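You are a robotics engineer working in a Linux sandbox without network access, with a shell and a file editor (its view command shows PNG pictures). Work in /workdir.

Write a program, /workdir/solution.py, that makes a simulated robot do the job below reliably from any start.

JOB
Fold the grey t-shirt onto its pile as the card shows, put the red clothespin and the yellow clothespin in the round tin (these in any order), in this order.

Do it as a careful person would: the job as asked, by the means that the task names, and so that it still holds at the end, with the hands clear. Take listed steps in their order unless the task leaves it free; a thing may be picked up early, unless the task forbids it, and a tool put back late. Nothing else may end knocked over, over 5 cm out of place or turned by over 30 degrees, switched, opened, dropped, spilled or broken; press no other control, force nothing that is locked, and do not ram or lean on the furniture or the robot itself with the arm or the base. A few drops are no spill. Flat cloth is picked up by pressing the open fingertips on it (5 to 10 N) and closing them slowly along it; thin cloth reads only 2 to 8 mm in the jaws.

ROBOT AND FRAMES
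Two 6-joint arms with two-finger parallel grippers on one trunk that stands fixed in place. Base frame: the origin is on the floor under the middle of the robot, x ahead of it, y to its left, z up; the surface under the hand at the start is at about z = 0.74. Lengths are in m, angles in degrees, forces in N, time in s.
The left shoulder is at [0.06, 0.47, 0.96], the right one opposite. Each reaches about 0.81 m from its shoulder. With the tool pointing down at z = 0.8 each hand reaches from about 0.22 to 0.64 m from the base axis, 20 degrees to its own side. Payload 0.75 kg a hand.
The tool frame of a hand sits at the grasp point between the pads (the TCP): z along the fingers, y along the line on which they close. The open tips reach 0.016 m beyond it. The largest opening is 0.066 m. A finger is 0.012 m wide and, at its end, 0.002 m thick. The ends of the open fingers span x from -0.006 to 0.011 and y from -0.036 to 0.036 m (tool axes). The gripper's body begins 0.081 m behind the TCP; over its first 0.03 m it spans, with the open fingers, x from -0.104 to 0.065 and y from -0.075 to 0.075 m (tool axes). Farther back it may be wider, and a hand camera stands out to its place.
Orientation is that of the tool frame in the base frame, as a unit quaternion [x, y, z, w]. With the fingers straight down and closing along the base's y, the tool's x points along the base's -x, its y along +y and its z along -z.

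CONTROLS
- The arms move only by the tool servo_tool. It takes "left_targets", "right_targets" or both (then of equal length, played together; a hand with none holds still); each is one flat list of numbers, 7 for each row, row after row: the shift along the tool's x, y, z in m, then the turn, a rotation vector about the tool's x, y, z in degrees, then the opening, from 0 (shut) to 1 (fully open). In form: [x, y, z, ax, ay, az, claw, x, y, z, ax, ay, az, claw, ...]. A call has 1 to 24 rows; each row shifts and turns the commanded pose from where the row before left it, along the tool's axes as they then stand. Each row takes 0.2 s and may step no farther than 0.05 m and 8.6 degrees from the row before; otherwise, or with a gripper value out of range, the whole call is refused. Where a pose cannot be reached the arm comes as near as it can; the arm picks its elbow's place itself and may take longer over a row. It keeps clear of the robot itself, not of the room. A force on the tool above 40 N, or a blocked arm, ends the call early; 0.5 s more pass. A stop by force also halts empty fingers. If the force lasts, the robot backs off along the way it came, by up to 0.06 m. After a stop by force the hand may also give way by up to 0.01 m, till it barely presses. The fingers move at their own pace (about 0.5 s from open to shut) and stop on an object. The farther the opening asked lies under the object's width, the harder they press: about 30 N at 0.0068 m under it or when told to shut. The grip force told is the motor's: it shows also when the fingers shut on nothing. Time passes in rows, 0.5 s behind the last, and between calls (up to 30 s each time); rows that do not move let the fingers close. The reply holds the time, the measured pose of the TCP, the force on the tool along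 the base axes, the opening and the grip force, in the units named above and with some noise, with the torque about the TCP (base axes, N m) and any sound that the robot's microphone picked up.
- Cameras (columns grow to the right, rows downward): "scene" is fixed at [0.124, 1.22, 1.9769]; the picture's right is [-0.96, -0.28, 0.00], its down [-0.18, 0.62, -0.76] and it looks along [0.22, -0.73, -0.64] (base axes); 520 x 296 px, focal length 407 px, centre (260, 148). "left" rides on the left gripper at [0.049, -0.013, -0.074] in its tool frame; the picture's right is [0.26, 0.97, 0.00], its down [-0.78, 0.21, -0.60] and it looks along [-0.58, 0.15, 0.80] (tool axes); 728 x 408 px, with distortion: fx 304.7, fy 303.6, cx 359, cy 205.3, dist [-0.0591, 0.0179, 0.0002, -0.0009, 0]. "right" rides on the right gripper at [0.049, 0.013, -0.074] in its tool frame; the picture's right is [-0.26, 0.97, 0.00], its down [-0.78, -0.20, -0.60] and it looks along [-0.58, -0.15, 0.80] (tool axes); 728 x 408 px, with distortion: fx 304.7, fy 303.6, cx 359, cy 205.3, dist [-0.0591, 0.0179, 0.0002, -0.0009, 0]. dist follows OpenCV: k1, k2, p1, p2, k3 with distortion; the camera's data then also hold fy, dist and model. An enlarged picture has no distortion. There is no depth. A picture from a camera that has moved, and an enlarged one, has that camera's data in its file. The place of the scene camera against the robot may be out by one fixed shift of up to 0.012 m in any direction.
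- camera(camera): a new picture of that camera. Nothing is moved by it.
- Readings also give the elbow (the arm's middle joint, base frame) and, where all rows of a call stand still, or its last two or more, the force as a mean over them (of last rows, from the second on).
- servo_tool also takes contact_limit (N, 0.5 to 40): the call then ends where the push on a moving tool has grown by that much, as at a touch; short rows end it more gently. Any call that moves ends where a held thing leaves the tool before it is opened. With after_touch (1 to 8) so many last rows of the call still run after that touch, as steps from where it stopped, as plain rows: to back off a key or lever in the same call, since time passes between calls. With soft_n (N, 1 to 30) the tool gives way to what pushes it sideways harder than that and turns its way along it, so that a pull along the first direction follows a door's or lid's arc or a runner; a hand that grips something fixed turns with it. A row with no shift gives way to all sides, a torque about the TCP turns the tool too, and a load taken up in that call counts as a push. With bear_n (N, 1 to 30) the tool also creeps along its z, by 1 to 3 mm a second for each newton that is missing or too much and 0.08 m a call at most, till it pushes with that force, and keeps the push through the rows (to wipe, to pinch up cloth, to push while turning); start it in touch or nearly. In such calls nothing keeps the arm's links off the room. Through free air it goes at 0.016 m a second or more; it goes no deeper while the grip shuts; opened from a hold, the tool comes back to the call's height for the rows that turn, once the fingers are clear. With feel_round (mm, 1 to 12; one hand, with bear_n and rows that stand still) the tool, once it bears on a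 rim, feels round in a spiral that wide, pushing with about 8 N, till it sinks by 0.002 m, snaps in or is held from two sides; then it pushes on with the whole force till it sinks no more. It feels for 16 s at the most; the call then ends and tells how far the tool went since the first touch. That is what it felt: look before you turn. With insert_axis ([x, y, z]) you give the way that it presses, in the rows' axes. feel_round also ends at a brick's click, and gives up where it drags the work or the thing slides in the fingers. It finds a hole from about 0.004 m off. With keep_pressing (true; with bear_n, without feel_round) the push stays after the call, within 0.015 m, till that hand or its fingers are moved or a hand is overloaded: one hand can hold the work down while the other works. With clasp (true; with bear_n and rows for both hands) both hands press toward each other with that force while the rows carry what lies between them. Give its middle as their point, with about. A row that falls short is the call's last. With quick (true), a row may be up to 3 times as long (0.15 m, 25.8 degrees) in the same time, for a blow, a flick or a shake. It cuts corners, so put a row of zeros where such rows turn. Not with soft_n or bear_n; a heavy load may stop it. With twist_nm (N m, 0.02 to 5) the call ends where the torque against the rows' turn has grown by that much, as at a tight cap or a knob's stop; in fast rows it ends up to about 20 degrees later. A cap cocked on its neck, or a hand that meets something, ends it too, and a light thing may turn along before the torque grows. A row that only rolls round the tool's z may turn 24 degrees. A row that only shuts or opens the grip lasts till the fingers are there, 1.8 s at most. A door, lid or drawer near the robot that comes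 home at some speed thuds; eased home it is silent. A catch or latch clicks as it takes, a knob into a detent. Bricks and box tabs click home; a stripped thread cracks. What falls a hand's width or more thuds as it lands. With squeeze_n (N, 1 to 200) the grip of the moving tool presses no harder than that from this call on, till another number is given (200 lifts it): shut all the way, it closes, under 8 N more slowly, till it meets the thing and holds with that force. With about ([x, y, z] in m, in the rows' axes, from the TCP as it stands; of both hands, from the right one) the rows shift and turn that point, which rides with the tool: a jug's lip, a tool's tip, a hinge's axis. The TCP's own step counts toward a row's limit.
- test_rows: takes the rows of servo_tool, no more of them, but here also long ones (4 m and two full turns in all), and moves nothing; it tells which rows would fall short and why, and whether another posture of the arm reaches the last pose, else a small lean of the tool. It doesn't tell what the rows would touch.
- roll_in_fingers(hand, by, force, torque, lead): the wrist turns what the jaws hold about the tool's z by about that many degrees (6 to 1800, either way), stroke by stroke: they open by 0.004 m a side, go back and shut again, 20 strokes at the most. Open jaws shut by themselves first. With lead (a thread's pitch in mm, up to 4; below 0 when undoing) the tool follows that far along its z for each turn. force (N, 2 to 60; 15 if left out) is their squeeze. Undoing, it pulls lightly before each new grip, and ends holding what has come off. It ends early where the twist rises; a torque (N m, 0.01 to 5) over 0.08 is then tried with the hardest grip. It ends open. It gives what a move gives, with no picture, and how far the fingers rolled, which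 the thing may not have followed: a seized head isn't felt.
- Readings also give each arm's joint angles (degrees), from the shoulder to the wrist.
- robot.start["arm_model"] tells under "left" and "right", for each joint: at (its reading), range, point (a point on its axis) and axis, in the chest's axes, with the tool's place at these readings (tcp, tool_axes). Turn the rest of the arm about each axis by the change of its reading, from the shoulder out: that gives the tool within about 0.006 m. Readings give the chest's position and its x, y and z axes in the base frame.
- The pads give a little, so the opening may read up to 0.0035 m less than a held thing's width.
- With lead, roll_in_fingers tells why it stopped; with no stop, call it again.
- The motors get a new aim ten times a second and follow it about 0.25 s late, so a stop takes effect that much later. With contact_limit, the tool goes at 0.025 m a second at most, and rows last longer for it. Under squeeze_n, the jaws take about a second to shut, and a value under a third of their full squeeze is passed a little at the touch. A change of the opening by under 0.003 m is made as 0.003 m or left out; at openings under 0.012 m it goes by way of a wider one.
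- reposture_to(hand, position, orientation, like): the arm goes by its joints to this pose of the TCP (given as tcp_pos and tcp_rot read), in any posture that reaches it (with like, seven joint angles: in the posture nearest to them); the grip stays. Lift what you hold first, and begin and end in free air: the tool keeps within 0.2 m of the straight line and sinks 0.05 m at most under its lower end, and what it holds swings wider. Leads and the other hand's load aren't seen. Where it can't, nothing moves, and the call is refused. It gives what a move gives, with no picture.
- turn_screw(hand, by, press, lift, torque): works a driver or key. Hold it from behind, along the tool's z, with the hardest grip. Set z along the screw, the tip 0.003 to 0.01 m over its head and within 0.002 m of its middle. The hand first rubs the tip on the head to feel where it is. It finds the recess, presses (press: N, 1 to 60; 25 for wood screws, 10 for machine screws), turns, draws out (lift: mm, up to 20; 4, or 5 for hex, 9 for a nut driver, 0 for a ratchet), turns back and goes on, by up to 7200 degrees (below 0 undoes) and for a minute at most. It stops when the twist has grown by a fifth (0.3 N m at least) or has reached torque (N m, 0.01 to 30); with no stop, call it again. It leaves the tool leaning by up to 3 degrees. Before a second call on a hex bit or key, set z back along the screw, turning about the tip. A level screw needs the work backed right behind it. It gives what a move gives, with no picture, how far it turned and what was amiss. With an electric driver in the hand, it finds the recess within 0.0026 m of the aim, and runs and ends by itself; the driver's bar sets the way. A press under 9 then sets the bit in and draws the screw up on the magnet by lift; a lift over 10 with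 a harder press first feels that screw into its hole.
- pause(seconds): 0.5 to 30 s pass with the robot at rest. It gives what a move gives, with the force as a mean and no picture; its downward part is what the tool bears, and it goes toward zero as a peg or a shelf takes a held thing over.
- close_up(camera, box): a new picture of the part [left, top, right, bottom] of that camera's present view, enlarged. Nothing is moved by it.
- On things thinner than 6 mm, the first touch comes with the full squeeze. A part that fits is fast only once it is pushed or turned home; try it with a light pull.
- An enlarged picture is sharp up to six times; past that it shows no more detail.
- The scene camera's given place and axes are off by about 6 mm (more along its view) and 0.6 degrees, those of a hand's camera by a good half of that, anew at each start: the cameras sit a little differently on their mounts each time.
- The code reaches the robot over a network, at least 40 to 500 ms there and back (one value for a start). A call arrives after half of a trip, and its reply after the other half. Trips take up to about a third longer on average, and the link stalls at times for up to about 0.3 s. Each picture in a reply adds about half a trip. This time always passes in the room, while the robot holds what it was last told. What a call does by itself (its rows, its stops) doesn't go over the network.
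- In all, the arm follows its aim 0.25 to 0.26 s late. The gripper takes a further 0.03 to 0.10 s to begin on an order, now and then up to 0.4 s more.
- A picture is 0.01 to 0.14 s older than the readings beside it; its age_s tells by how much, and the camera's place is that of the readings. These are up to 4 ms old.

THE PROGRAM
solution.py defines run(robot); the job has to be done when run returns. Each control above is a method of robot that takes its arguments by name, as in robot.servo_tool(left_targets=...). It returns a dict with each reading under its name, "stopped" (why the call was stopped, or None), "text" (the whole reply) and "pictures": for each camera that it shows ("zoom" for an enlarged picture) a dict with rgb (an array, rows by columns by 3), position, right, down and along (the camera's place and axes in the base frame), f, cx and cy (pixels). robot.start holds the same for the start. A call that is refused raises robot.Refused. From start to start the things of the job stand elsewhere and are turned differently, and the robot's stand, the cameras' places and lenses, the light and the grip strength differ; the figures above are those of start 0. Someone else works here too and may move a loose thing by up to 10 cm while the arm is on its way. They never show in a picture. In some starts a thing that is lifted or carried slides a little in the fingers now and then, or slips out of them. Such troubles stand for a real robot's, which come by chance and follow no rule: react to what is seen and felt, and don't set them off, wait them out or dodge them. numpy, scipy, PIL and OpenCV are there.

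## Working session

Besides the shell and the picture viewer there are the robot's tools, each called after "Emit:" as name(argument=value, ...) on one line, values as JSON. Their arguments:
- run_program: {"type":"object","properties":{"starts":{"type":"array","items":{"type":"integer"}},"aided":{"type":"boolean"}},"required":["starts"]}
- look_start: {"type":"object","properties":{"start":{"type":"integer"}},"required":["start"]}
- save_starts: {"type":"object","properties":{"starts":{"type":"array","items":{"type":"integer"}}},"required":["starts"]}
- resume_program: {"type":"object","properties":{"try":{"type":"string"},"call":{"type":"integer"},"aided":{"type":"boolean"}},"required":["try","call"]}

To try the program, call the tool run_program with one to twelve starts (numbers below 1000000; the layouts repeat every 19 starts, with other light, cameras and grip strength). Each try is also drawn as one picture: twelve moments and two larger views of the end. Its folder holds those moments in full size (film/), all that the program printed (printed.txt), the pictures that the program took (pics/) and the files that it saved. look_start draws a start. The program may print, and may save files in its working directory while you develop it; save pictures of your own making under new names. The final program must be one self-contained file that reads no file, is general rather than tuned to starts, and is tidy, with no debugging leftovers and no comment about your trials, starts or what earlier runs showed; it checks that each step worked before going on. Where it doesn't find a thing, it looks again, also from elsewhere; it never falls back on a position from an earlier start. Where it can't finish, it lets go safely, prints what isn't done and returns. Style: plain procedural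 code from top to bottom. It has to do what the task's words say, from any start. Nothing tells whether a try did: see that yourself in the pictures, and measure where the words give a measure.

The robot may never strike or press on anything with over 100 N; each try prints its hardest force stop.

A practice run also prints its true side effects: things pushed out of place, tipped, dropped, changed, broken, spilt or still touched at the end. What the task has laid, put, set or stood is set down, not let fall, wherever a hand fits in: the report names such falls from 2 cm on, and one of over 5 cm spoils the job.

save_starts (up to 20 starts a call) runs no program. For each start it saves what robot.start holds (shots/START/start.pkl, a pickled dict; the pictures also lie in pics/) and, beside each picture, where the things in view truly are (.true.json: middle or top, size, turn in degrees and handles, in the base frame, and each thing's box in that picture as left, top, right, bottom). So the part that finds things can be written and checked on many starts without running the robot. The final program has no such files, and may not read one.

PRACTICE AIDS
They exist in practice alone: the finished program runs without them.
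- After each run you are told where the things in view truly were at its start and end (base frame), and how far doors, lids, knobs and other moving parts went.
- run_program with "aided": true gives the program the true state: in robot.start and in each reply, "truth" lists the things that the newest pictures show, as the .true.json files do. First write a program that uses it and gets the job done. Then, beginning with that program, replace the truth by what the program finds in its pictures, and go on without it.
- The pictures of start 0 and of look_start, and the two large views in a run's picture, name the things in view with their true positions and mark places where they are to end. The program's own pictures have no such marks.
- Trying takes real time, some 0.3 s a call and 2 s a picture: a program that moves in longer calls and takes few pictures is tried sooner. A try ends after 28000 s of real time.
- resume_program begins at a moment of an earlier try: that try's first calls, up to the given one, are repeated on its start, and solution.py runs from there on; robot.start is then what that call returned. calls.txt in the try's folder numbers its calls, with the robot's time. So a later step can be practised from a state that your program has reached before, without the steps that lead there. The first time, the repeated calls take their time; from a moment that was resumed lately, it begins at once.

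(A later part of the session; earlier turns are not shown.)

```bash
cd /workdir; cat src/e_shirt.py
```

```text
# ---------------------------------------------------------------- spreading the shirt

FOLDED_WIDTH = 0.208
# Where the shirt is pinched, in the pattern: a fold uses up a little cloth.
FOLD_LINE = np.array([(0.122, 0.424), (0.11, 0.018)])
SHOULDER_SPOT, SLEEVE_SPOT = vec(0.185, 0.395), vec(0.242, 0.365)
HEM_EDGE = [(0.05, 0.0), HEM_CORNER, (HEM_CORNER[0], 0.14)]
STRETCH = 0.022
V = {"far short": 0.015, "hem gap": 0.05, "grip": "mid", "width": 0.75, "inset": 0.012, "air lean": 0, "pile lean": 0, "release": 0.09}


def take_from_heap(shirt):
    """Draw the heap's leftmost lobe, a sleeve, out of it; the left hand takes it by the shoulder."""
    grip = just_inside(shirt["mask"], outermost(shirt["mask"], 85))
    hand = "left" if span("left", grip[0]) < 0.67 else "right"
    goal = vec(0.39, 0.07 if hand == "right" else grip[0][1] + 0.19)
    if not pinch({hand: grip}):
        return False
    move({hand: held_at(hand, goal + 0.02 * unit(grip[0] - goal), 0.05)}, {hand: held_at(hand, goal, 0.015)})
    let_go(hand)
    shirt = see_shirt(*HANDS)
    if shirt is None:
        return False
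    points = outline(shirt["mask"])
    tip = points[np.argmin(np.linalg.norm(points - goal - 0.03 * unit(goal - grip[0]), axis=1))]
    points = points[np.abs(np.linalg.norm(points - tip, axis=1) - 0.1) < 0.003]
    return len(points) > 0 and pinch({"left": just_inside(shirt["mask"], points[np.argmax(points[:, 0])], 0.016)})


def take_corner(shirt):
    """The left hand takes the farthest corner that it reaches."""
    for direction in range(15, 100, 15):
        grip = just_inside(shirt["mask"], outermost(shirt["mask"], direction))
        if span("left", grip[0]) < 0.68:
            return pinch({"left": grip})
    return take_from_heap(shirt)


def take_tail():
    """Hang the shirt from the left hand and drag it out; the right hand takes the end that trails.

    Gives the length of cloth between the hands, or None.
    """
    drag = [{"left": held_at("left", xy, above), "step": 0.04}
            for xy, above in (((0.38, 0.06), 0.47), ((0.39, 0.28), 0.42), ((0.4, 0.4), 0.3))]
    drag[-1]["right"] = posture("right", OVERVIEW)
    if not move({"left": held_at("left", (0.38, -0.08), 0.63), "right": posture("right", ASIDE)}, {"rows": 3}, *drag):
        return None
    shirt = see_shirt("right")
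    if shirt is None or not holds("left"):
        return None
    tail = outermost(shirt["mask"], -105)
    if tail[1] > 0.16 or not pinch({"right": just_inside(shirt["mask"], tail)}):
        return None
    return min(length(fingertips(*where("left")) - at(tail, TABLE)) + 0.01, 0.52)


def open_out(shirt):
    """From a heap, lay the shirt out with its collar to the left.

    Hung by a shoulder it trails the opposite hem corner; laid by these two it shows the other
    shoulder; laid by that shoulder and the hem corner it lies open.
    """
    if not (take_from_heap if area(shirt["mask"]) < 0.055 else take_corner)(shirt):
        return
    for _ in range(4):
        width = take_tail()
        if width is None or not lay(width, (0.24, 0.31)):
            return
        let_go("left")
        shirt = see_shirt("left")
        if shirt is None or not holds("right"):
            return
        fit = fit_pattern(shirt, [*range(27, 64, 3), *range(-63, -26, 3)], S["spot"][0] + 0.1)
        if fit["gap"] < 0.009 and fit["edge"] > 0.3:
            side = vec(np.sign(fit["up"][1]), 1)
            fit = fit_part(shirt, fit, side * TOP_EDGE)
            S["face up"] = shows_print(shirt)
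            if not pinch({"left": (on_pattern(fit, side * SHOULDER_SPOT), heading(fit["up"]) + 90, 90)}):
                return
            note("right hand in pattern", in_pattern(fit, tips_of("right")))
            if side[0] > 0 and length(in_pattern(fit, tips_of("right")) - HEM_CORNER) < 0.1:
                lay_by_side(hands_apart(), "left")
                return
        elif not take_corner(shirt):
            return
        let_go("right")


def shows_print(shirt):
    return area(shirt["print"]) > 0.0001


def lay_by_side(width, *fresh):
    """Lay the shirt, held at a shoulder and at the hem, with its collar to the left. This turns it over."""
    turn_with_cloth(*fresh)
    laid = lay(width + STRETCH, (0.27, 0.385), max(S["spot"][1], 0.025) if S["face up"] and len(fresh) > 1 else None)
    if laid:
        S["face up"] = not S["face up"]
        let_go(*HANDS)
    return laid


# ---------------------------------------------------------------- folding

def in_pattern(fit, points):
    return (np.asarray(points) - fit["hem"]) @ np.array([-across(fit["up"]), fit["up"]]).T


def turn_over(shirt, fit):
    """Lift the shirt by its far fold line and lay it on its other face, with that side folded in."""
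    parts = {"left": fit_part(shirt, fit, TOP_EDGE), "right": fit_part(shirt, fit, HEM_EDGE)}
    grips = {h: (on_pattern(parts[h], point), heading(parts[h]["up"]) + 90, 10) for h, point in zip(HANDS, FOLD_LINE)}
    return pinch(grips) and lay_by_side(length(FOLD_LINE[0] - FOLD_LINE[1]), *HANDS)


def near_fold(shirt, fit):
    """Two points of the near fold, at the hem and at the shoulder; None if it isn't straight and in its place."""
    sideways, along = in_pattern(fit, outline(shirt["mask"])).T
    edge = (sideways < 0) & (along > 0.04) & (along < 0.41)
    if edge.sum() < 100:
        return None
    line = np.polyfit(along[edge], sideways[edge], 1)
    ends = np.array([(np.polyval(line, a), a) for a in (0.0, 0.45)])
    crooked = np.percentile(np.abs(np.polyval(line, along[edge]) - sideways[edge]), 95)
    note("near fold", ends[:, 0], crooked)
    if crooked > 0.015 or np.abs(ends[:, 0] + FOLDED_WIDTH / 2).max() > 0.035:
        return None
    return on_pattern(fit, ends)


def fold_far_side(shirt, fit, near_edge):
    """Take the far sleeve and hem corner and fold them in."""
    up = unit(near_edge[1] - near_edge[0])
    inward = across(up)
    grips = {"left": (on_pattern(fit_part(shirt, fit, TOP_EDGE), SLEEVE_SPOT), heading(up) - 35, 20),
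             "right": (on_pattern(fit_part(shirt, fit, HEM_EDGE), (0.157, 0.018)), heading(inward), 10)}
    if not pinch(grips):
        return False
    arms = {h: (near_edge[0] - grips[h][0]) @ inward - FOLDED_WIDTH - V["far short"] / 2 for h in HANDS}

    def swung(angle):
        c, s = toward(angle)
        return {h: held_at(h, grips[h][0] + arms[h] * (1 - c) * inward, 0.02 + 0.6 * s * arms[h],
                           turn=mirror_turn(h, heading(up)) * angle / 180) for h in HANDS}

    if not move(*[dict(swung(angle), step=0.03) for angle in range(45, 181, 45)]) or not holds(*HANDS):
        return False
    let_go(*HANDS)
    return True


def box_of(mask):
    """Middle, the way to the left end, length and width of the rectangle round a mask, and how well it is filled."""
    middle, size, angle = cv2.minAreaRect(outline(mask).astype(np.float32))
    turn = wrap(angle - 90, 90) + 90
    up = toward(turn)
    return {"middle": np.array(middle, float), "up": up, "length": np.ptp(outline(mask) @ up),
            "width": np.ptp(outline(mask) @ across(up)), "full": area(mask) / (size[0] * size[1])}


def end_of(mask, box, way):
    """The middle of the left (1) or right (-1) end of a folded shirt."""
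    line = box["middle"] + way * np.arange(0, 0.3, CELL)[:, None] * box["up"]
    return line[value_at(mask, line)][-1]


def hem_grips(shirt):
    box = box_of(shirt["mask"])
    up, hem = box["up"], end_of(shirt["mask"], box, -1)
    far = -across(up)
    points = GRID[shirt["mask"]] - hem
    edges = np.percentile(points[np.abs(points @ up - 0.04) < 0.015] @ far, (1, 99))
    return up, {"left": (hem + (edges[0] + 0.018) * far + 0.016 * up, heading(up) - 45, 20),
                "right": (hem + (edges[1] - 0.022) * far + 0.015 * up, heading(up), 0)}


def hem_way(up, grips):
    # The lifted hem draws the collar along, till it lies 0.295 m from the hands.
    top = min(-0.17 - grips["left"][0][1], 0)
    goal = top + 0.295 - V["hem gap"]
    way = []
    for along, above, share in ((top, 0.1, 0.25), (top, 0.27, 0.5), (0.55 * top + 0.45 * goal, 0.175, 0.7),
                                (0.2 * top + 0.8 * goal, 0.09, 0.9), (goal, 0.028, 1.0)):
        way.append({h: held_at(h, grips[h][0] + along * up, above, 30 * (h == "left"), -60,
                               share * mirror_turn(h, heading(up) - 90)) for h in HANDS})
    return [dict(w, step=0.035) for w in way]


def fold_hem(shirt):
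    """Lift the hem by its corners, which draws the collar within reach, and lay it up to the collar."""
    up, grips = hem_grips(shirt)
    if not pinch(grips) or not move(*hem_way(up, grips)) or not holds(*HANDS):
        return False
    let_go(*HANDS)
    return True


PILE_TOP, PILE_LENGTH = 0.041, 0.244


def over_pile(xy, above, lean, azimuth):
    """Waypoint for the right hand so high over the pile, leaning as much of the wish as it can."""
    for less in range(lean, -1, -3):
        p, R, _ = held_at("right", xy, PILE_TOP + above, less, azimuth)
        if clears_stand(p, R) and reaches("right", p - 0.02 * toward3(bearing("right", p)), R):
            break
    return {"right": (p, R, None), "step": 0.03}


def toward3(degrees):
    return at(toward(degrees), 0)


def put_on_pile(shirt):
    """Take the folded shirt by its fold, turn it over as it hangs and draw it onto the pile."""
    box = box_of(shirt["mask"])
    up, fold = box["up"], end_of(shirt["mask"], box, -1)
    pile, collar = S["pile"]["middle"], S["pile"]["collar"]
    inward, onward, size, end = up, collar, box["length"], pile - PILE_LENGTH / 2 * collar
    if V["grip"] == "corner":
        slant = 38
        fold = fold - (box["width"] / 2 - 0.004) * across(up)
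        inward, onward = toward(heading(up) + slant), toward(heading(collar) - slant)
        size, end = 0.31, end + (FOLDED_WIDTH / 2 - 0.004) * across(collar)
    if not pinch({"right": (fold + V["inset"] * inward, heading(inward), 0)}, width=V["width"], floor=0.003):
        return False
    hang = size - 0.02
    way = [{"right": held_at("right", fold + 0.35 * hang * inward, 0.7 * hang), "step": 0.035},
           {"right": held_at("right", fold + 0.45 * hang * inward, hang + 0.09), "step": 0.035}]
    S["closing"]["right"] += wrap(heading(-onward) - heading(inward))
    way += [over_pile(end + (size + 0.03) * onward, hang + 0.04, V["air lean"], heading(onward)), {"rows": 3}]
    if not move(*way) or not holds("right"):
        return False
    # Along this curve the hanging cloth stays taut, and its far end comes to lie at the pile's far edge.
    heights, spans = hang * vec(0.1, 0.4, 0.67, 0.89, 1.0), hang * vec(0.97, 0.81, 0.55, 0.2, 0.0)
    way = []
    for above in [h for h in heights[::-1] if h > V["release"] + 0.02] + [V["release"]]:
        share = (hang - above) / (hang - V["release"])
        xy = end + (size + 0.03 * (1 - share) - np.interp(above, heights, spans)) * onward
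        way.append(over_pile(xy, above, int(V["air lean"] + share * (V["pile lean"] - V["air lean"])), heading(onward)))
    move(*way)
    let_go("right")
    return True


def fold_shirt():
    """Spread the shirt, fold it as the card shows and put it on its pile."""
    S["face up"], on_fold_line = False, False
    for _ in range(12):
        put_down()
        shirt = see_shirt(*HANDS)
        if shirt is None:
            return False
        fit = fit_pattern(shirt, range(70, 115, 2), S["spot"][0] + 0.08)
        S["face up"] |= shows_print(shirt)
        near_edge = on_fold_line and not S["face up"] and fit["gap"] < 0.008 and near_fold(shirt, fit)
        on_fold_line = False
        if isinstance(near_edge, np.ndarray):
            if finish_folding(shirt, fit, near_edge):
                return True
        elif fit["gap"] < 0.014 and fit["edge"] > 0.5:
            on_fold_line = turn_over(shirt, fit)
        else:
            open_out(shirt)
    return False


def finish_folding(shirt, fit, near_edge):
    if not fold_far_side(shirt, fit, near_edge):
        return False
    shirt = see_shirt(*HANDS)
    if shirt is None or not fold_hem(shirt):
        return False
    shirt = see_shirt(*HANDS)
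    return shirt is not None and put_on_pile(shirt)
```

```bash
cd /workdir; cat src/d_cloth.py; cat src/f_run.py
```

```text
# ---------------------------------------------------------------- handling cloth

JOINT_STIFFNESS = vec(150, 150, 150, 50, 50, 50)


def pinch_axes(hand, xy, closing, slack):
    """Tool axes for a pinch: the closing line level and near a heading, the tool as upright as can be."""
    choices = []
    outward = xy + 0.008 * toward(bearing(hand, xy))
    for off, flip in itertools.product(range(-slack, slack + 1, 10), (0, 180)):
        turn = closing + off + flip
        for lean in sorted(range(-27, 40, 3), key=abs):
            R = tool(turn, lean, turn - 90)
            p = tips_at(outward, 0.0, R)[0]
            if reaches(hand, p, R) and clears_stand(tips_at(xy, -0.01, R)[0], R):
                choices.append((abs(lean) + 0.3 * abs(off) + 0.12 * abs(joints_for(hand, p, R)[5]), R))
                break
    return min(choices, key=lambda choice: choice[0])[1] if choices else None


def pressing(hand, p, R, force):
    """The change of aim that makes the soft arm press its fingertips straight down."""
    q, step = joints_for(hand, p, R), 0.01
    slope = np.array([fingertips(*pose_of(hand, q + e)) - fingertips(p, R) for e in step * np.eye(6)]) / np.radians(step)
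    give = slope.T @ (slope[:, 2] / JOINT_STIFFNESS)
    return -give / give[2] * np.clip(force * give[2], 0.001 * force, 0.004 * force)


def holds(*hands):
    return all(0.0012 < opening(h) < 0.02 for h in hands)


def try_pinch(grips, width, force, floor):
    axes = {h: pinch_axes(h, *grip) for h, grip in grips.items()}
    if any(R is None for R in axes.values()):
        return

    def level(above):
        return {h: tips_at(grips[h][0], floor + above, axes[h], width) for h in grips}

    way = [level(0.11)] if max(height(h) for h in grips) > floor + 0.07 else []
    if not move(*way, level(0.04), level(0.022)):
        return
    press = {}
    for h in grips:
        p = level(0.0)[h][0]
        press[h] = p + np.clip(lag(h), -0.012, 0.012) + pressing(h, p, axes[h], force)
        S["closing"][h] = heading(axes[h][:2, 1])
    lift = dict({h: (level(0.03)[h][0], None, 0.0) for h in grips}, rows=2)
    if not move(dict({h: (press[h] + 0.002 * UP, None, None) for h in grips}, rows=3), {"rows": 1},
                dict({h: (press[h], None, 0.1) for h in grips}, rows=5), {h: (None, None, 0.0) for h in grips}, lift):
        move({h: (None, None, 0.0) for h in grips}, lift)


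def pinch(grips, width=0.6, floor=0.0):
    """Press open fingertips on the cloth at {hand: (place, closing heading, slack)}, shut them slowly, lift a little."""
    for more, force in ((0.0, 6.0), (0.15, 8.0)):
        try_pinch(grips, min(width + more, 1.0), force, floor)
        grips = {h: grip for h, grip in grips.items() if not holds(h)}
        if not grips:
            return True
    return False


def held_at(hand, xy, above, lean=0.0, azimuth=0.0, turn=0.0):
    return tips_at(xy, above, tool(S["closing"][hand] + turn, lean, azimuth))


def mirror_turn(hand, axis):
    """How far a pinch turns when its cloth is folded over a line with this heading."""
    return 2 * wrap(axis - S["closing"][hand] + 90, 180)


def tips_of(hand):
    return fingertips(*where(hand))[:2]


def let_go(*hands):
    """Open the fingers and take them up out of the cloth."""
    out = {h: S["aim"][h][0] - 0.035 * S["aim"][h][1][:, 2] for h in hands}
    move(dict({h: (S["aim"][h][0] + 0.002 * UP, None, 0.4) for h in hands}, rows=2),
         dict({h: (out[h], None, None) for h in hands}, rows=2), {h: (out[h] + 0.09 * UP, None, None) for h in hands})


def put_down():
    """Lay whatever the hands still hold onto the middle of the table, and let go."""
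    hands = [h for h in HANDS if holds(h)]
    if hands and max(height(h) for h in hands) > 0.08:
        move({h: held_at(h, (0.45, 0.1 * SIDE[h] * (len(hands) - 1)), 0.3) for h in hands},
             {h: held_at(h, (0.33, 0.1 * SIDE[h] * (len(hands) - 1)), 0.02) for h in hands})
    let_go(*[h for h in HANDS if opening(h) < 0.02 or height(h) < 0.08])


def just_inside(mask, point, inset=0.022):
    """A pinch a little way in from a point of the outline."""
    inward = unit(GRID[mask & spot_of(point, 0.05)].mean(0) - point)
    return point + inset * inward, heading(inward) + 90, 90


def outermost(mask, direction):
    points = outline(mask)
    return points[np.argmax(points @ toward(direction))]


def hands_apart():
    return length(tips_of("left") - tips_of("right"))


def lay(width, depths, middle=None):
    """Hang the shirt taut between both hands and draw it over the table toward the robot, which spreads it.

    It hangs down between the two depths.
    """
    end, middle = S["spot"][0], middle or S["spot"][1]

    def line(x, above):
        return {h: held_at(h, (x, middle + SIDE[h] * width / 2), above) for h in HANDS}

    knee = end + 1.35 * depths[0]
    return move(line(max(knee + 0.02, end + 1.1 * depths[1]), depths[1] + 0.03), {"rows": 2}) and holds(*HANDS) \
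        and move(line(knee, depths[0]), line(end + 0.04, 0.045), dict(line(end, 0.015), rows=2)) and holds(*HANDS)


def turn_with_cloth(*hands):
    """The hands that have just taken hold are to turn as the line between the hands turns across the table."""
    for hand in hands:
        S["closing"][hand] += wrap(90 - heading(tips_of("left") - tips_of("right")))
# ---------------------------------------------------------------- the job

def run(robot):
    begin(robot)
    missing = survey()
    if missing:
        print("Nothing done; not found:", ", ".join(missing))
        return
    clear_work_area()
    if not fold_shirt():
        print("The shirt is not folded onto its pile.")
    put_down()
    S["heap"] = S["pile"]["mask"]
    if "tin home" in S and not bring("tin", S["tin home"]):
        print("The tin is not back in its place.")
    onto = 0.004
    for pin in PINS:
        if put_in_tin(pin, onto):
            del S["things"][pin]
            onto += 0.011
        else:
            print("The", pin, "clothespin is not in the tin.")
    rise(HANDS, 0.2)
```

```bash
cd /workdir; cat src/a_core.py; cat dev/dbg.py; cat dev/build.sh; cat dev/fake2.py
```

```text
import itertools

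import cv2
import numpy as np
from scipy.spatial import cKDTree
from scipy.spatial.transform import Rotation

HANDS = ("left", "right")
SIDE = {"left": 1, "right": -1}
SHOULDER = {"left": np.array([0.06, 0.47, 0.96]), "right": np.array([0.06, -0.47, 0.96])}
TABLE = 0.74
UP = np.array([0.0, 0.0, 1.0])

# What is known during one run: the robot, its last reply, the aims of the hands, the map.
S = {}


# ---------------------------------------------------------------- small geometry

def vec(*values):
    return np.array(values, float)


def at(xy, z):
    return vec(xy[0], xy[1], z)


def length(v):
    return float(np.linalg.norm(v))


def unit(v):
    return np.asarray(v, float) / max(length(v), 1e-9)


def heading(v):
    return float(np.degrees(np.arctan2(v[1], v[0])))


def toward(degrees):
    return vec(np.cos(np.radians(degrees)), np.sin(np.radians(degrees)))


def across(v):
    return vec(-v[1], v[0])


def wrap(degrees, period=360):
    return (degrees + period / 2) % period - period / 2


def spin(axis, degrees):
    """Rotation about the x, y or z axis (0, 1, 2)."""
    c, s = np.cos(np.radians(degrees)), np.sin(np.radians(degrees))
    j, k = (axis + 1) % 3, (axis + 2) % 3
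    R = np.eye(3)
    R[j, j], R[j, k], R[k, j], R[k, k] = c, -s, s, c
    return R


def tipped(R, degrees, azimuth):
    """R with a downward tool leaned so that its fingers point more toward the azimuth."""
    return spin(2, azimuth) @ spin(1, -degrees) @ spin(2, -azimuth) @ R


def tool(closing, lean=0.0, azimuth=0.0):
    """Tool pointing down, closing along the given heading, then leaned toward the azimuth."""
    return tipped(spin(2, closing - 90) @ np.diag([-1.0, 1.0, -1.0]), lean, azimuth)


def turn_between(R1, R2):
    return Rotation.from_matrix(R1.T @ R2).as_rotvec(degrees=True)


# ---------------------------------------------------------------- the arms

UPPER_ARM, FOREARM, HAND = vec(0.06, 0.0, 0.3), 0.3, 0.2
FLANGE = np.array([[0.0, 0.0, 1.0], [0.0, 1.0, 0.0], [-1.0, 0.0, 0.0]])
MIRROR = vec(-1, 1, 1, -1, 1, -1)
LOWEST_JOINTS = vec(-150, -85, 22, -110, 8, -170)
HIGHEST_JOINTS = vec(150, 68.5, 165, 110, 123, 170)


def chain(hand, q):
    """Elbow, wrist, TCP and tool axes for waist, shoulder, elbow, roll, pitch and roll angles."""
    R = spin(2, q[0])
    elbow = SHOULDER[hand] + R @ spin(1, q[1]) @ UPPER_ARM
    R = R @ spin(1, q[1] + q[2] - 90)
    wrist = elbow + FOREARM * R[:, 0]
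    R = R @ spin(0, q[3]) @ spin(1, q[4])
    return elbow, wrist, wrist + HAND * R[:, 0], R @ spin(0, q[5]) @ FLANGE


def pose_of(hand, q):
    return chain(hand, q)[2:]


def joints_for(hand, p, R):
    """Joint angles of the elbow-up posture for a pose, or None beyond the arm's length."""
    w = p - HAND * R[:, 2] - SHOULDER[hand]
    d, a, b = length(w), length(UPPER_ARM), FOREARM
    if not 0.02 < d < a + b - 1e-4:
        return None
    crank = np.arctan2(UPPER_ARM[0], UPPER_ARM[2])
    shoulder = np.arctan2(length(w[:2]), w[2]) - np.arccos((a * a + d * d - b * b) / (2 * a * d)) - crank
    elbow = np.pi - np.arccos((a * a + b * b - d * d) / (2 * a * b)) + crank
    M = (spin(2, heading(w)) @ spin(1, np.degrees(shoulder + elbow) - 90)).T @ R @ FLANGE.T
    return np.degrees([np.arctan2(w[1], w[0]), shoulder, elbow, np.arctan2(M[1, 0], -M[2, 0]),
                       np.arccos(np.clip(M[0, 0], -1, 1)), np.arctan2(M[0, 1], M[0, 2])])


def read_joints(hand, reply):
    q = np.delete(reply[hand + "_joint angles"], 2)
    return q * MIRROR if hand == "left" else q


def reaches(hand, p, R):
    q = joints_for(hand, p, R)
    if q is None:
        return False
    q = q - S["errors"][hand][:6]
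    return bool(np.all(q >= LOWEST_JOINTS) and np.all(q <= HIGHEST_JOINTS))


def clears_stand(p, R):
    """Whether the gripper's body stays off the robot's own stand."""
    x, _, z = p - 0.11 * R[:, 2]
    return p[0] > 0.21 and x > 0.255 - 0.65 * (z - 0.87)


def other(hand):
    return HANDS[hand == "left"]


def bearing(hand, p):
    return heading(np.asarray(p[:2]) - SHOULDER[hand][:2])


def within_reach(hand, p, R):
    """The pose itself, or else with the least outward lean, or else drawn in toward the shoulder."""
    inward = unit(SHOULDER[hand] + 0.1 * UP - p)
    for short in np.arange(0, 0.3, 0.004):
        for lean in range(0, 100, 1 if short == 0 else 3):
            pose = p + short * inward, tipped(R, lean, bearing(hand, p))
            if pose[0][2] + (0.07 if pose[1][2, 2] > -0.62 else 1) < TABLE + 0.14:
                break
            if reaches(hand, *pose):
                return pose
    return None


def where(hand):
    """The true pose of the TCP: the readings, corrected by the calibration."""
    reply = S["reply"]
    read = np.array(reply[hand + "_tcp_pos"]), Rotation.from_quat(reply[hand + "_tcp_rot"]).as_matrix()
    q = read_joints(hand, reply)
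    (p0, R0), (p1, R1) = pose_of(hand, q), pose_of(hand, q + S["errors"][hand][:6])
    return read[0] + p1 - p0, R1 @ R0.T @ read[1]


def fingertips(p, R):
    return p + R @ vec(0.0025, 0, 0.016)


def tcp_for(tips, R):
    return tips - R @ vec(0.0025, 0, 0.016)


def call(name, **arguments):
    reply = getattr(S["robot"], name)(**arguments)
    if "left_tcp_pos" in reply:
        S["reply"] = reply
    return reply


def take_stock(hand):
    """Go on from where the hand is measured to be."""
    reply = S["reply"]
    S["sent"][hand] = np.array(reply[hand + "_tcp_pos"]), Rotation.from_quat(reply[hand + "_tcp_rot"]).as_matrix()
    S["aim"][hand] = (*where(hand), S["aim"][hand][2])


def turning(hand, start, end, count):
    """The tool's axes between two poses: a small turn is made directly, a large one as the joints go."""
    q0, q1 = joints_for(hand, *start[:2]), joints_for(hand, *end[:2])
    turn, shares = turn_between(start[1], end[1]), np.linspace(0, 1, count + 1)
    if q0 is None or q1 is None or (length(turn) < 45 and np.abs(q1 - q0).max() < 150):
        return start[1] @ Rotation.from_rotvec(np.outer(shares, turn), degrees=True).as_matrix()
    return [pose_of(hand, q0 + f * (q1 - q0))[1] for f in shares]


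def plan_leg(hand, start, end, count):
    """Poses along a straight line."""
    poses = []
    for f, R in zip(np.arange(1, count + 1) / count, turning(hand, start, end, count)[1:]):
        pose = within_reach(hand, start[0] + f * (end[0] - start[0]), R) or (poses[-1] if poses else start)[:2]
        poses.append((*pose, start[2] + f * (end[2] - start[2])))
    return poses


def as_sent(hand, pose):
    q = joints_for(hand, *pose[:2])
    return pose[:2] if q is None else pose_of(hand, q - S["errors"][hand][:6])


def move(*way, **options):
    """Move through waypoints {hand: (position, axes, opening)}; None keeps a value.

    A waypoint may also give "rows" (at least so many) or "step" (m per row at most).
    Returns False if the robot ended the move early.
    """
    hands = [h for h in HANDS if any(h in w for w in way)]
    if not hands:
        return True
    aim, sent = dict(S["aim"]), dict(S["sent"])
    rows = []
    for w in way:
        ends, count = {}, w.get("rows", 1)
        for h in hands:
            p, R, grip = [old if new is None else new for old, new in zip(aim[h], w.get(h, (None,) * 3))]
            ends[h] = (*(within_reach(h, p, R) or aim[h][:2]), grip)
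            axes = turning(h, aim[h], ends[h], 6)
            count = max(count, length(ends[h][0] - aim[h][0]) / w.get("step", 0.046),
                        6 * max(length(turn_between(a, b)) for a, b in zip(axes, axes[1:])) / 8.2)
        for poses in zip(*[plan_leg(h, aim[h], ends[h], int(np.ceil(count - 1e-6))) for h in hands]):
            goal = {h: as_sent(h, pose) for h, pose in zip(hands, poses)}
            shift = {h: goal[h][0] - sent[h][0] for h in hands}
            turn = {h: turn_between(sent[h][1], goal[h][1]) for h in hands}
            parts = int(max(max(length(shift[h]) / 0.0495, length(turn[h]) / 8.55) for h in hands)) + 1
            for _ in range(parts):
                row = {}
                for h, pose in zip(hands, poses):
                    p, R = sent[h]
                    sent[h] = p + shift[h] / parts, R @ Rotation.from_rotvec(turn[h] / parts, degrees=True).as_matrix()
                    row[h] = [*(R.T @ shift[h] / parts), *(turn[h] / parts), np.clip(pose[2], 0, 1)], sent[h], pose
                rows.append(row)
        aim.update(ends)
    for batch in np.array_split(rows, -(-len(rows) // 24)):
        targets = {h + "_targets": [float(v) for row in batch for v in row[h][0]] for h in hands}
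        reply = call("servo_tool", **targets, **options)
        for h in hands:
            _, S["sent"][h], S["aim"][h] = batch[-1][h]
        if reply["stopped"] or "out of reach" in reply["text"]:
            for h in hands:
                take_stock(h)
            return False
    return True


def lag(hand):
    """How far the hand has come to rest short of its aim."""
    return S["aim"][hand][0] - where(hand)[0]


def posture(hand, q, grip=1.0):
    """Waypoint for joint angles that are given for the left arm."""
    return (*pose_of(hand, vec(*q) * (1 if hand == "left" else MIRROR)), grip)


# ---------------------------------------------------------------- cameras

# The open fingers in a picture of the left hand's camera; the right one sees them mirrored.
FINGERS = ([(0, 85), (290, 80), (292, 140), (157, 408), (0, 408)],
           [(425, 175), (450, 130), (660, 226), (728, 236), (728, 408), (460, 408)])
# Likely size of each error: six joint offsets (degrees), the camera's turn (degrees) and shift (m).
ERROR_SIZE = vec(1.5, 1.0, 1.0, 3, 3, 3, 0.3, 0.3, 0.3, 0.0025, 0.0025, 0.0025)


def photograph(hand):
    picture = call("camera", camera=hand)["pictures"][hand]
    clear = np.zeros(picture["rgb"].shape[:2], np.uint8)
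    clear[3:-3, 3:-3] = 1
    cv2.fillPoly(clear, [np.array(finger) for finger in FINGERS], 0)
    return {"hand": hand, "picture": picture, "joints": read_joints(hand, S["reply"]),
            "clear": clear if hand == "left" else clear[:, ::-1].copy(), "other": where(other(hand))}


def camera_pose(view, errors):
    """True place and axes (as columns: right, down, along) of the camera that took a view."""
    picture, hand, q = view["picture"], view["hand"], view["joints"]
    (p0, R0), (p1, R1) = pose_of(hand, q), pose_of(hand, q + errors[:6])
    axes = R1 @ R0.T @ np.array([picture["right"], picture["down"], picture["along"]]).T
    axes = axes @ spin(0, errors[6]) @ spin(1, errors[7]) @ spin(2, errors[8])
    return p1 + R1 @ R0.T @ (np.array(picture["position"]) - p0) + axes @ errors[9:12], axes


def pixels_of(view, points):
    """Where points of the base frame show in a view, and the camera's place."""
    picture = view["picture"]
    place, axes = camera_pose(view, S["errors"][view["hand"]])
    d = (points - place) @ axes
    x, y = np.moveaxis(d[..., :2] / np.maximum(d[..., 2:], 1e-3), -1, 0)
    r2 = np.minimum(x * x + y * y, 3.0)
    k1, k2, p1, p2, k3 = picture["dist"]
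    gain = 1 + r2 * (k1 + r2 * (k2 + r2 * k3))
    u = picture["cx"] + picture["f"] * (x * gain + 2 * p1 * x * y + p2 * (r2 + 2 * x * x))
    v = picture["cy"] + picture["fy"] * (y * gain + 2 * p2 * x * y + p1 * (r2 + 2 * y * y))
    return np.where((r2 < 3.0)[..., None], np.stack([u, v], -1) - 0.5, -1e4).astype(np.float32), place


def features(view):
    """Rays (in the camera's axes) and descriptors of the distinctive spots of a view."""
    picture = view["picture"]
    grey = cv2.cvtColor(picture["rgb"], cv2.COLOR_RGB2GRAY)
    spots, marks = cv2.SIFT_create(1200, contrastThreshold=0.015).detectAndCompute(grey, view["clear"])
    if len(spots) < 3:
        return np.zeros((3, 3)), np.zeros((3, 128), np.float32)
    K = np.array([[picture["f"], 0, picture["cx"]], [0, picture["fy"], picture["cy"]], [0, 0, 1]])
    flat = cv2.undistortPoints(np.array([[s.pt] for s in spots]) + 0.25, K, vec(*picture["dist"]))[:, 0]
    rays = np.c_[flat, np.ones(len(flat))]
    return rays / np.linalg.norm(rays, axis=1)[:, None], np.sqrt(marks / marks.sum(1, keepdims=True))


def calibrate(views):
    """Find the joint and camera errors for which the rays to the same spots meet. Returns how many do."""
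    found = [features(view) for view in views]
    pairs = []
    for i, j in itertools.combinations(range(len(views)), 2):
        alike = found[i][1] @ found[j][1].T
        best = alike.argmax(1)
        second, first = np.sqrt(np.maximum(2 - 2 * np.sort(alike, 1)[:, -2:], 0)).T
        for n in np.flatnonzero((first < 0.75 * second) & (alike.argmax(0)[best] == np.arange(len(best)))):
            pairs.append([i, j, *found[i][0][n], *found[j][0][best[n]]])
    if len(pairs) < 50:
        return 0
    pairs = np.array(pairs)
    i, j = pairs[:, :2].astype(int).T

    def misses(x):
        errors = dict(zip(HANDS, x.reshape(2, -1) * ERROR_SIZE))
        places, axes = map(np.array, zip(*[camera_pose(view, errors[view["hand"]]) for view in views]))
        a, b = np.einsum("nij,nj->ni", axes[i], pairs[:, 2:5]), np.einsum("nij,nj->ni", axes[j], pairs[:, 5:8])
        base = places[j] - places[i]
        spread = (np.cross(a, base) ** 2).sum(1) + (np.cross(b, base) ** 2).sum(1)
        return views[0]["picture"]["f"] * (np.cross(a, b) * base).sum(1) / np.sqrt(spread + 1e-12)

    x = np.zeros(2 * len(ERROR_SIZE))
    for scale in (25, 20, 15, 12, 8, 6, 4, 3, 2, 1.5, 1, 1, 0.8, 0.8, 0.8):
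        miss = misses(x)
        slope = np.array([misses(x + 1e-4 * e) - miss for e in np.eye(len(x))]).T / 1e-4
        weight = 1 / (scale * (1 + (miss / scale) ** 2)) ** 2
        x -= np.linalg.solve(slope.T @ (slope * weight[:, None]) + np.eye(len(x)), slope.T @ (weight * miss) + x)
    S["errors"] = dict(zip(HANDS, x.reshape(2, -1) * ERROR_SIZE))
    for hand in HANDS:
        q = joints_for(hand, *S["sent"][hand])
        S["aim"][hand] = (*pose_of(hand, q + S["errors"][hand][:6]), S["aim"][hand][2])
    return int(np.sum(np.abs(misses(x)) < 1.5))


def begin(robot):
    S.clear()
    S.update(robot=robot, reply=robot.start, sent={}, closing={}, aim={h: (None, None, 1.0) for h in HANDS},
             errors={h: np.zeros(len(ERROR_SIZE)) for h in HANDS})
    for hand in HANDS:
        take_stock(hand)
# ---- development only
import os, pickle, time, json
_call = call
LOG = []
T0 = time.time()
def call(name, **arguments):
    t = time.time()
    reply = _call(name, **arguments)
    LOG.append((name, arguments, {k: v for k, v in reply.items() if k != "pictures"}, time.time() - t))
    if reply.get("truth"): S["truth"] = reply["truth"]
    if reply.get("stopped") or "out of reach" in reply.get("text", ""):
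        note("STOP", name, reply.get("stopped"), reply["text"][:160].replace("\n", " "), reply["text"][-200:].replace("\n", " "))
    return reply
def note(*a):
    with np.printoptions(precision=4, suppress=True, linewidth=200), open("notes.txt", "a") as f:
        print(f"#{len(LOG)} t={S['reply']['t']:.0f} real={time.time()-T0:.0f}", *a, file=f)
def keep(name, obj):
    pickle.dump(obj, open(f"{len(LOG):03d}_{name}.pkl", "wb"))
def startno():
    import re
    return int(re.search(r"start(\d+)", os.getcwd()).group(1))
def thing(name, truth=None):
    for t in truth or S["truth"]:
        if t["name"] == name: return t
def dump():
    pickle.dump(LOG, open("log.pkl", "wb"))
#!/bin/bash
# build.sh parts... -> solution.py
cd /workdir; : > solution.py; for f in "$@"; do cat $f >> solution.py; printf '\n\n' >> solution.py; done; python3 -m py_compile solution.py
"""dry run with real survey data and scripted perception"""
import sys; sys.path.insert(0,'/workdir/dev')
from fake import *
import glob
k=int(sys.argv[1]); d=f'/tmp/fake_start{k}'; os.makedirs(d,exist_ok=True); os.chdir(d)
if os.path.exists('notes.txt'): os.remove('notes.txt')
V,E=pickle.load(open(glob.glob(f'/workdir/runs/00[56]_start{k%19}/027_survey.pkl')[0],'rb'))
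S=sol.S
for x in V: x.setdefault('other',(np.array([0,0,5.]),np.eye(3)))
def survey():
    for q in sol.SURVEY: sol.views_from(q)
    S['errors']=E; sol.map_table(V); S['things']={n:sol.find_thing(V[4:],n) for n in sol.SIZE}; S['heap']=sol.find_shirt(V[-2:])['mask']
    S['errors']={h:np.zeros(12) for h in E}; return []
sol.survey=survey
sol.find_thing0=sol.find_thing
def ft(views,n): return sol.find_thing0(views,n) if len(views)>4 else S['things'][n]
sol.find_thing=ft
sol.opening=lambda h:0.01
sol.keep=lambda *a:None
exec(open(sys.argv[2]).read())
f=Fake(k); sol.run(f); report(f); print(open('notes.txt').read() if len(sys.argv)>3 else ''.join(l for l in open('notes.txt') if not l.startswith('#') or 'Trace' in l))
```

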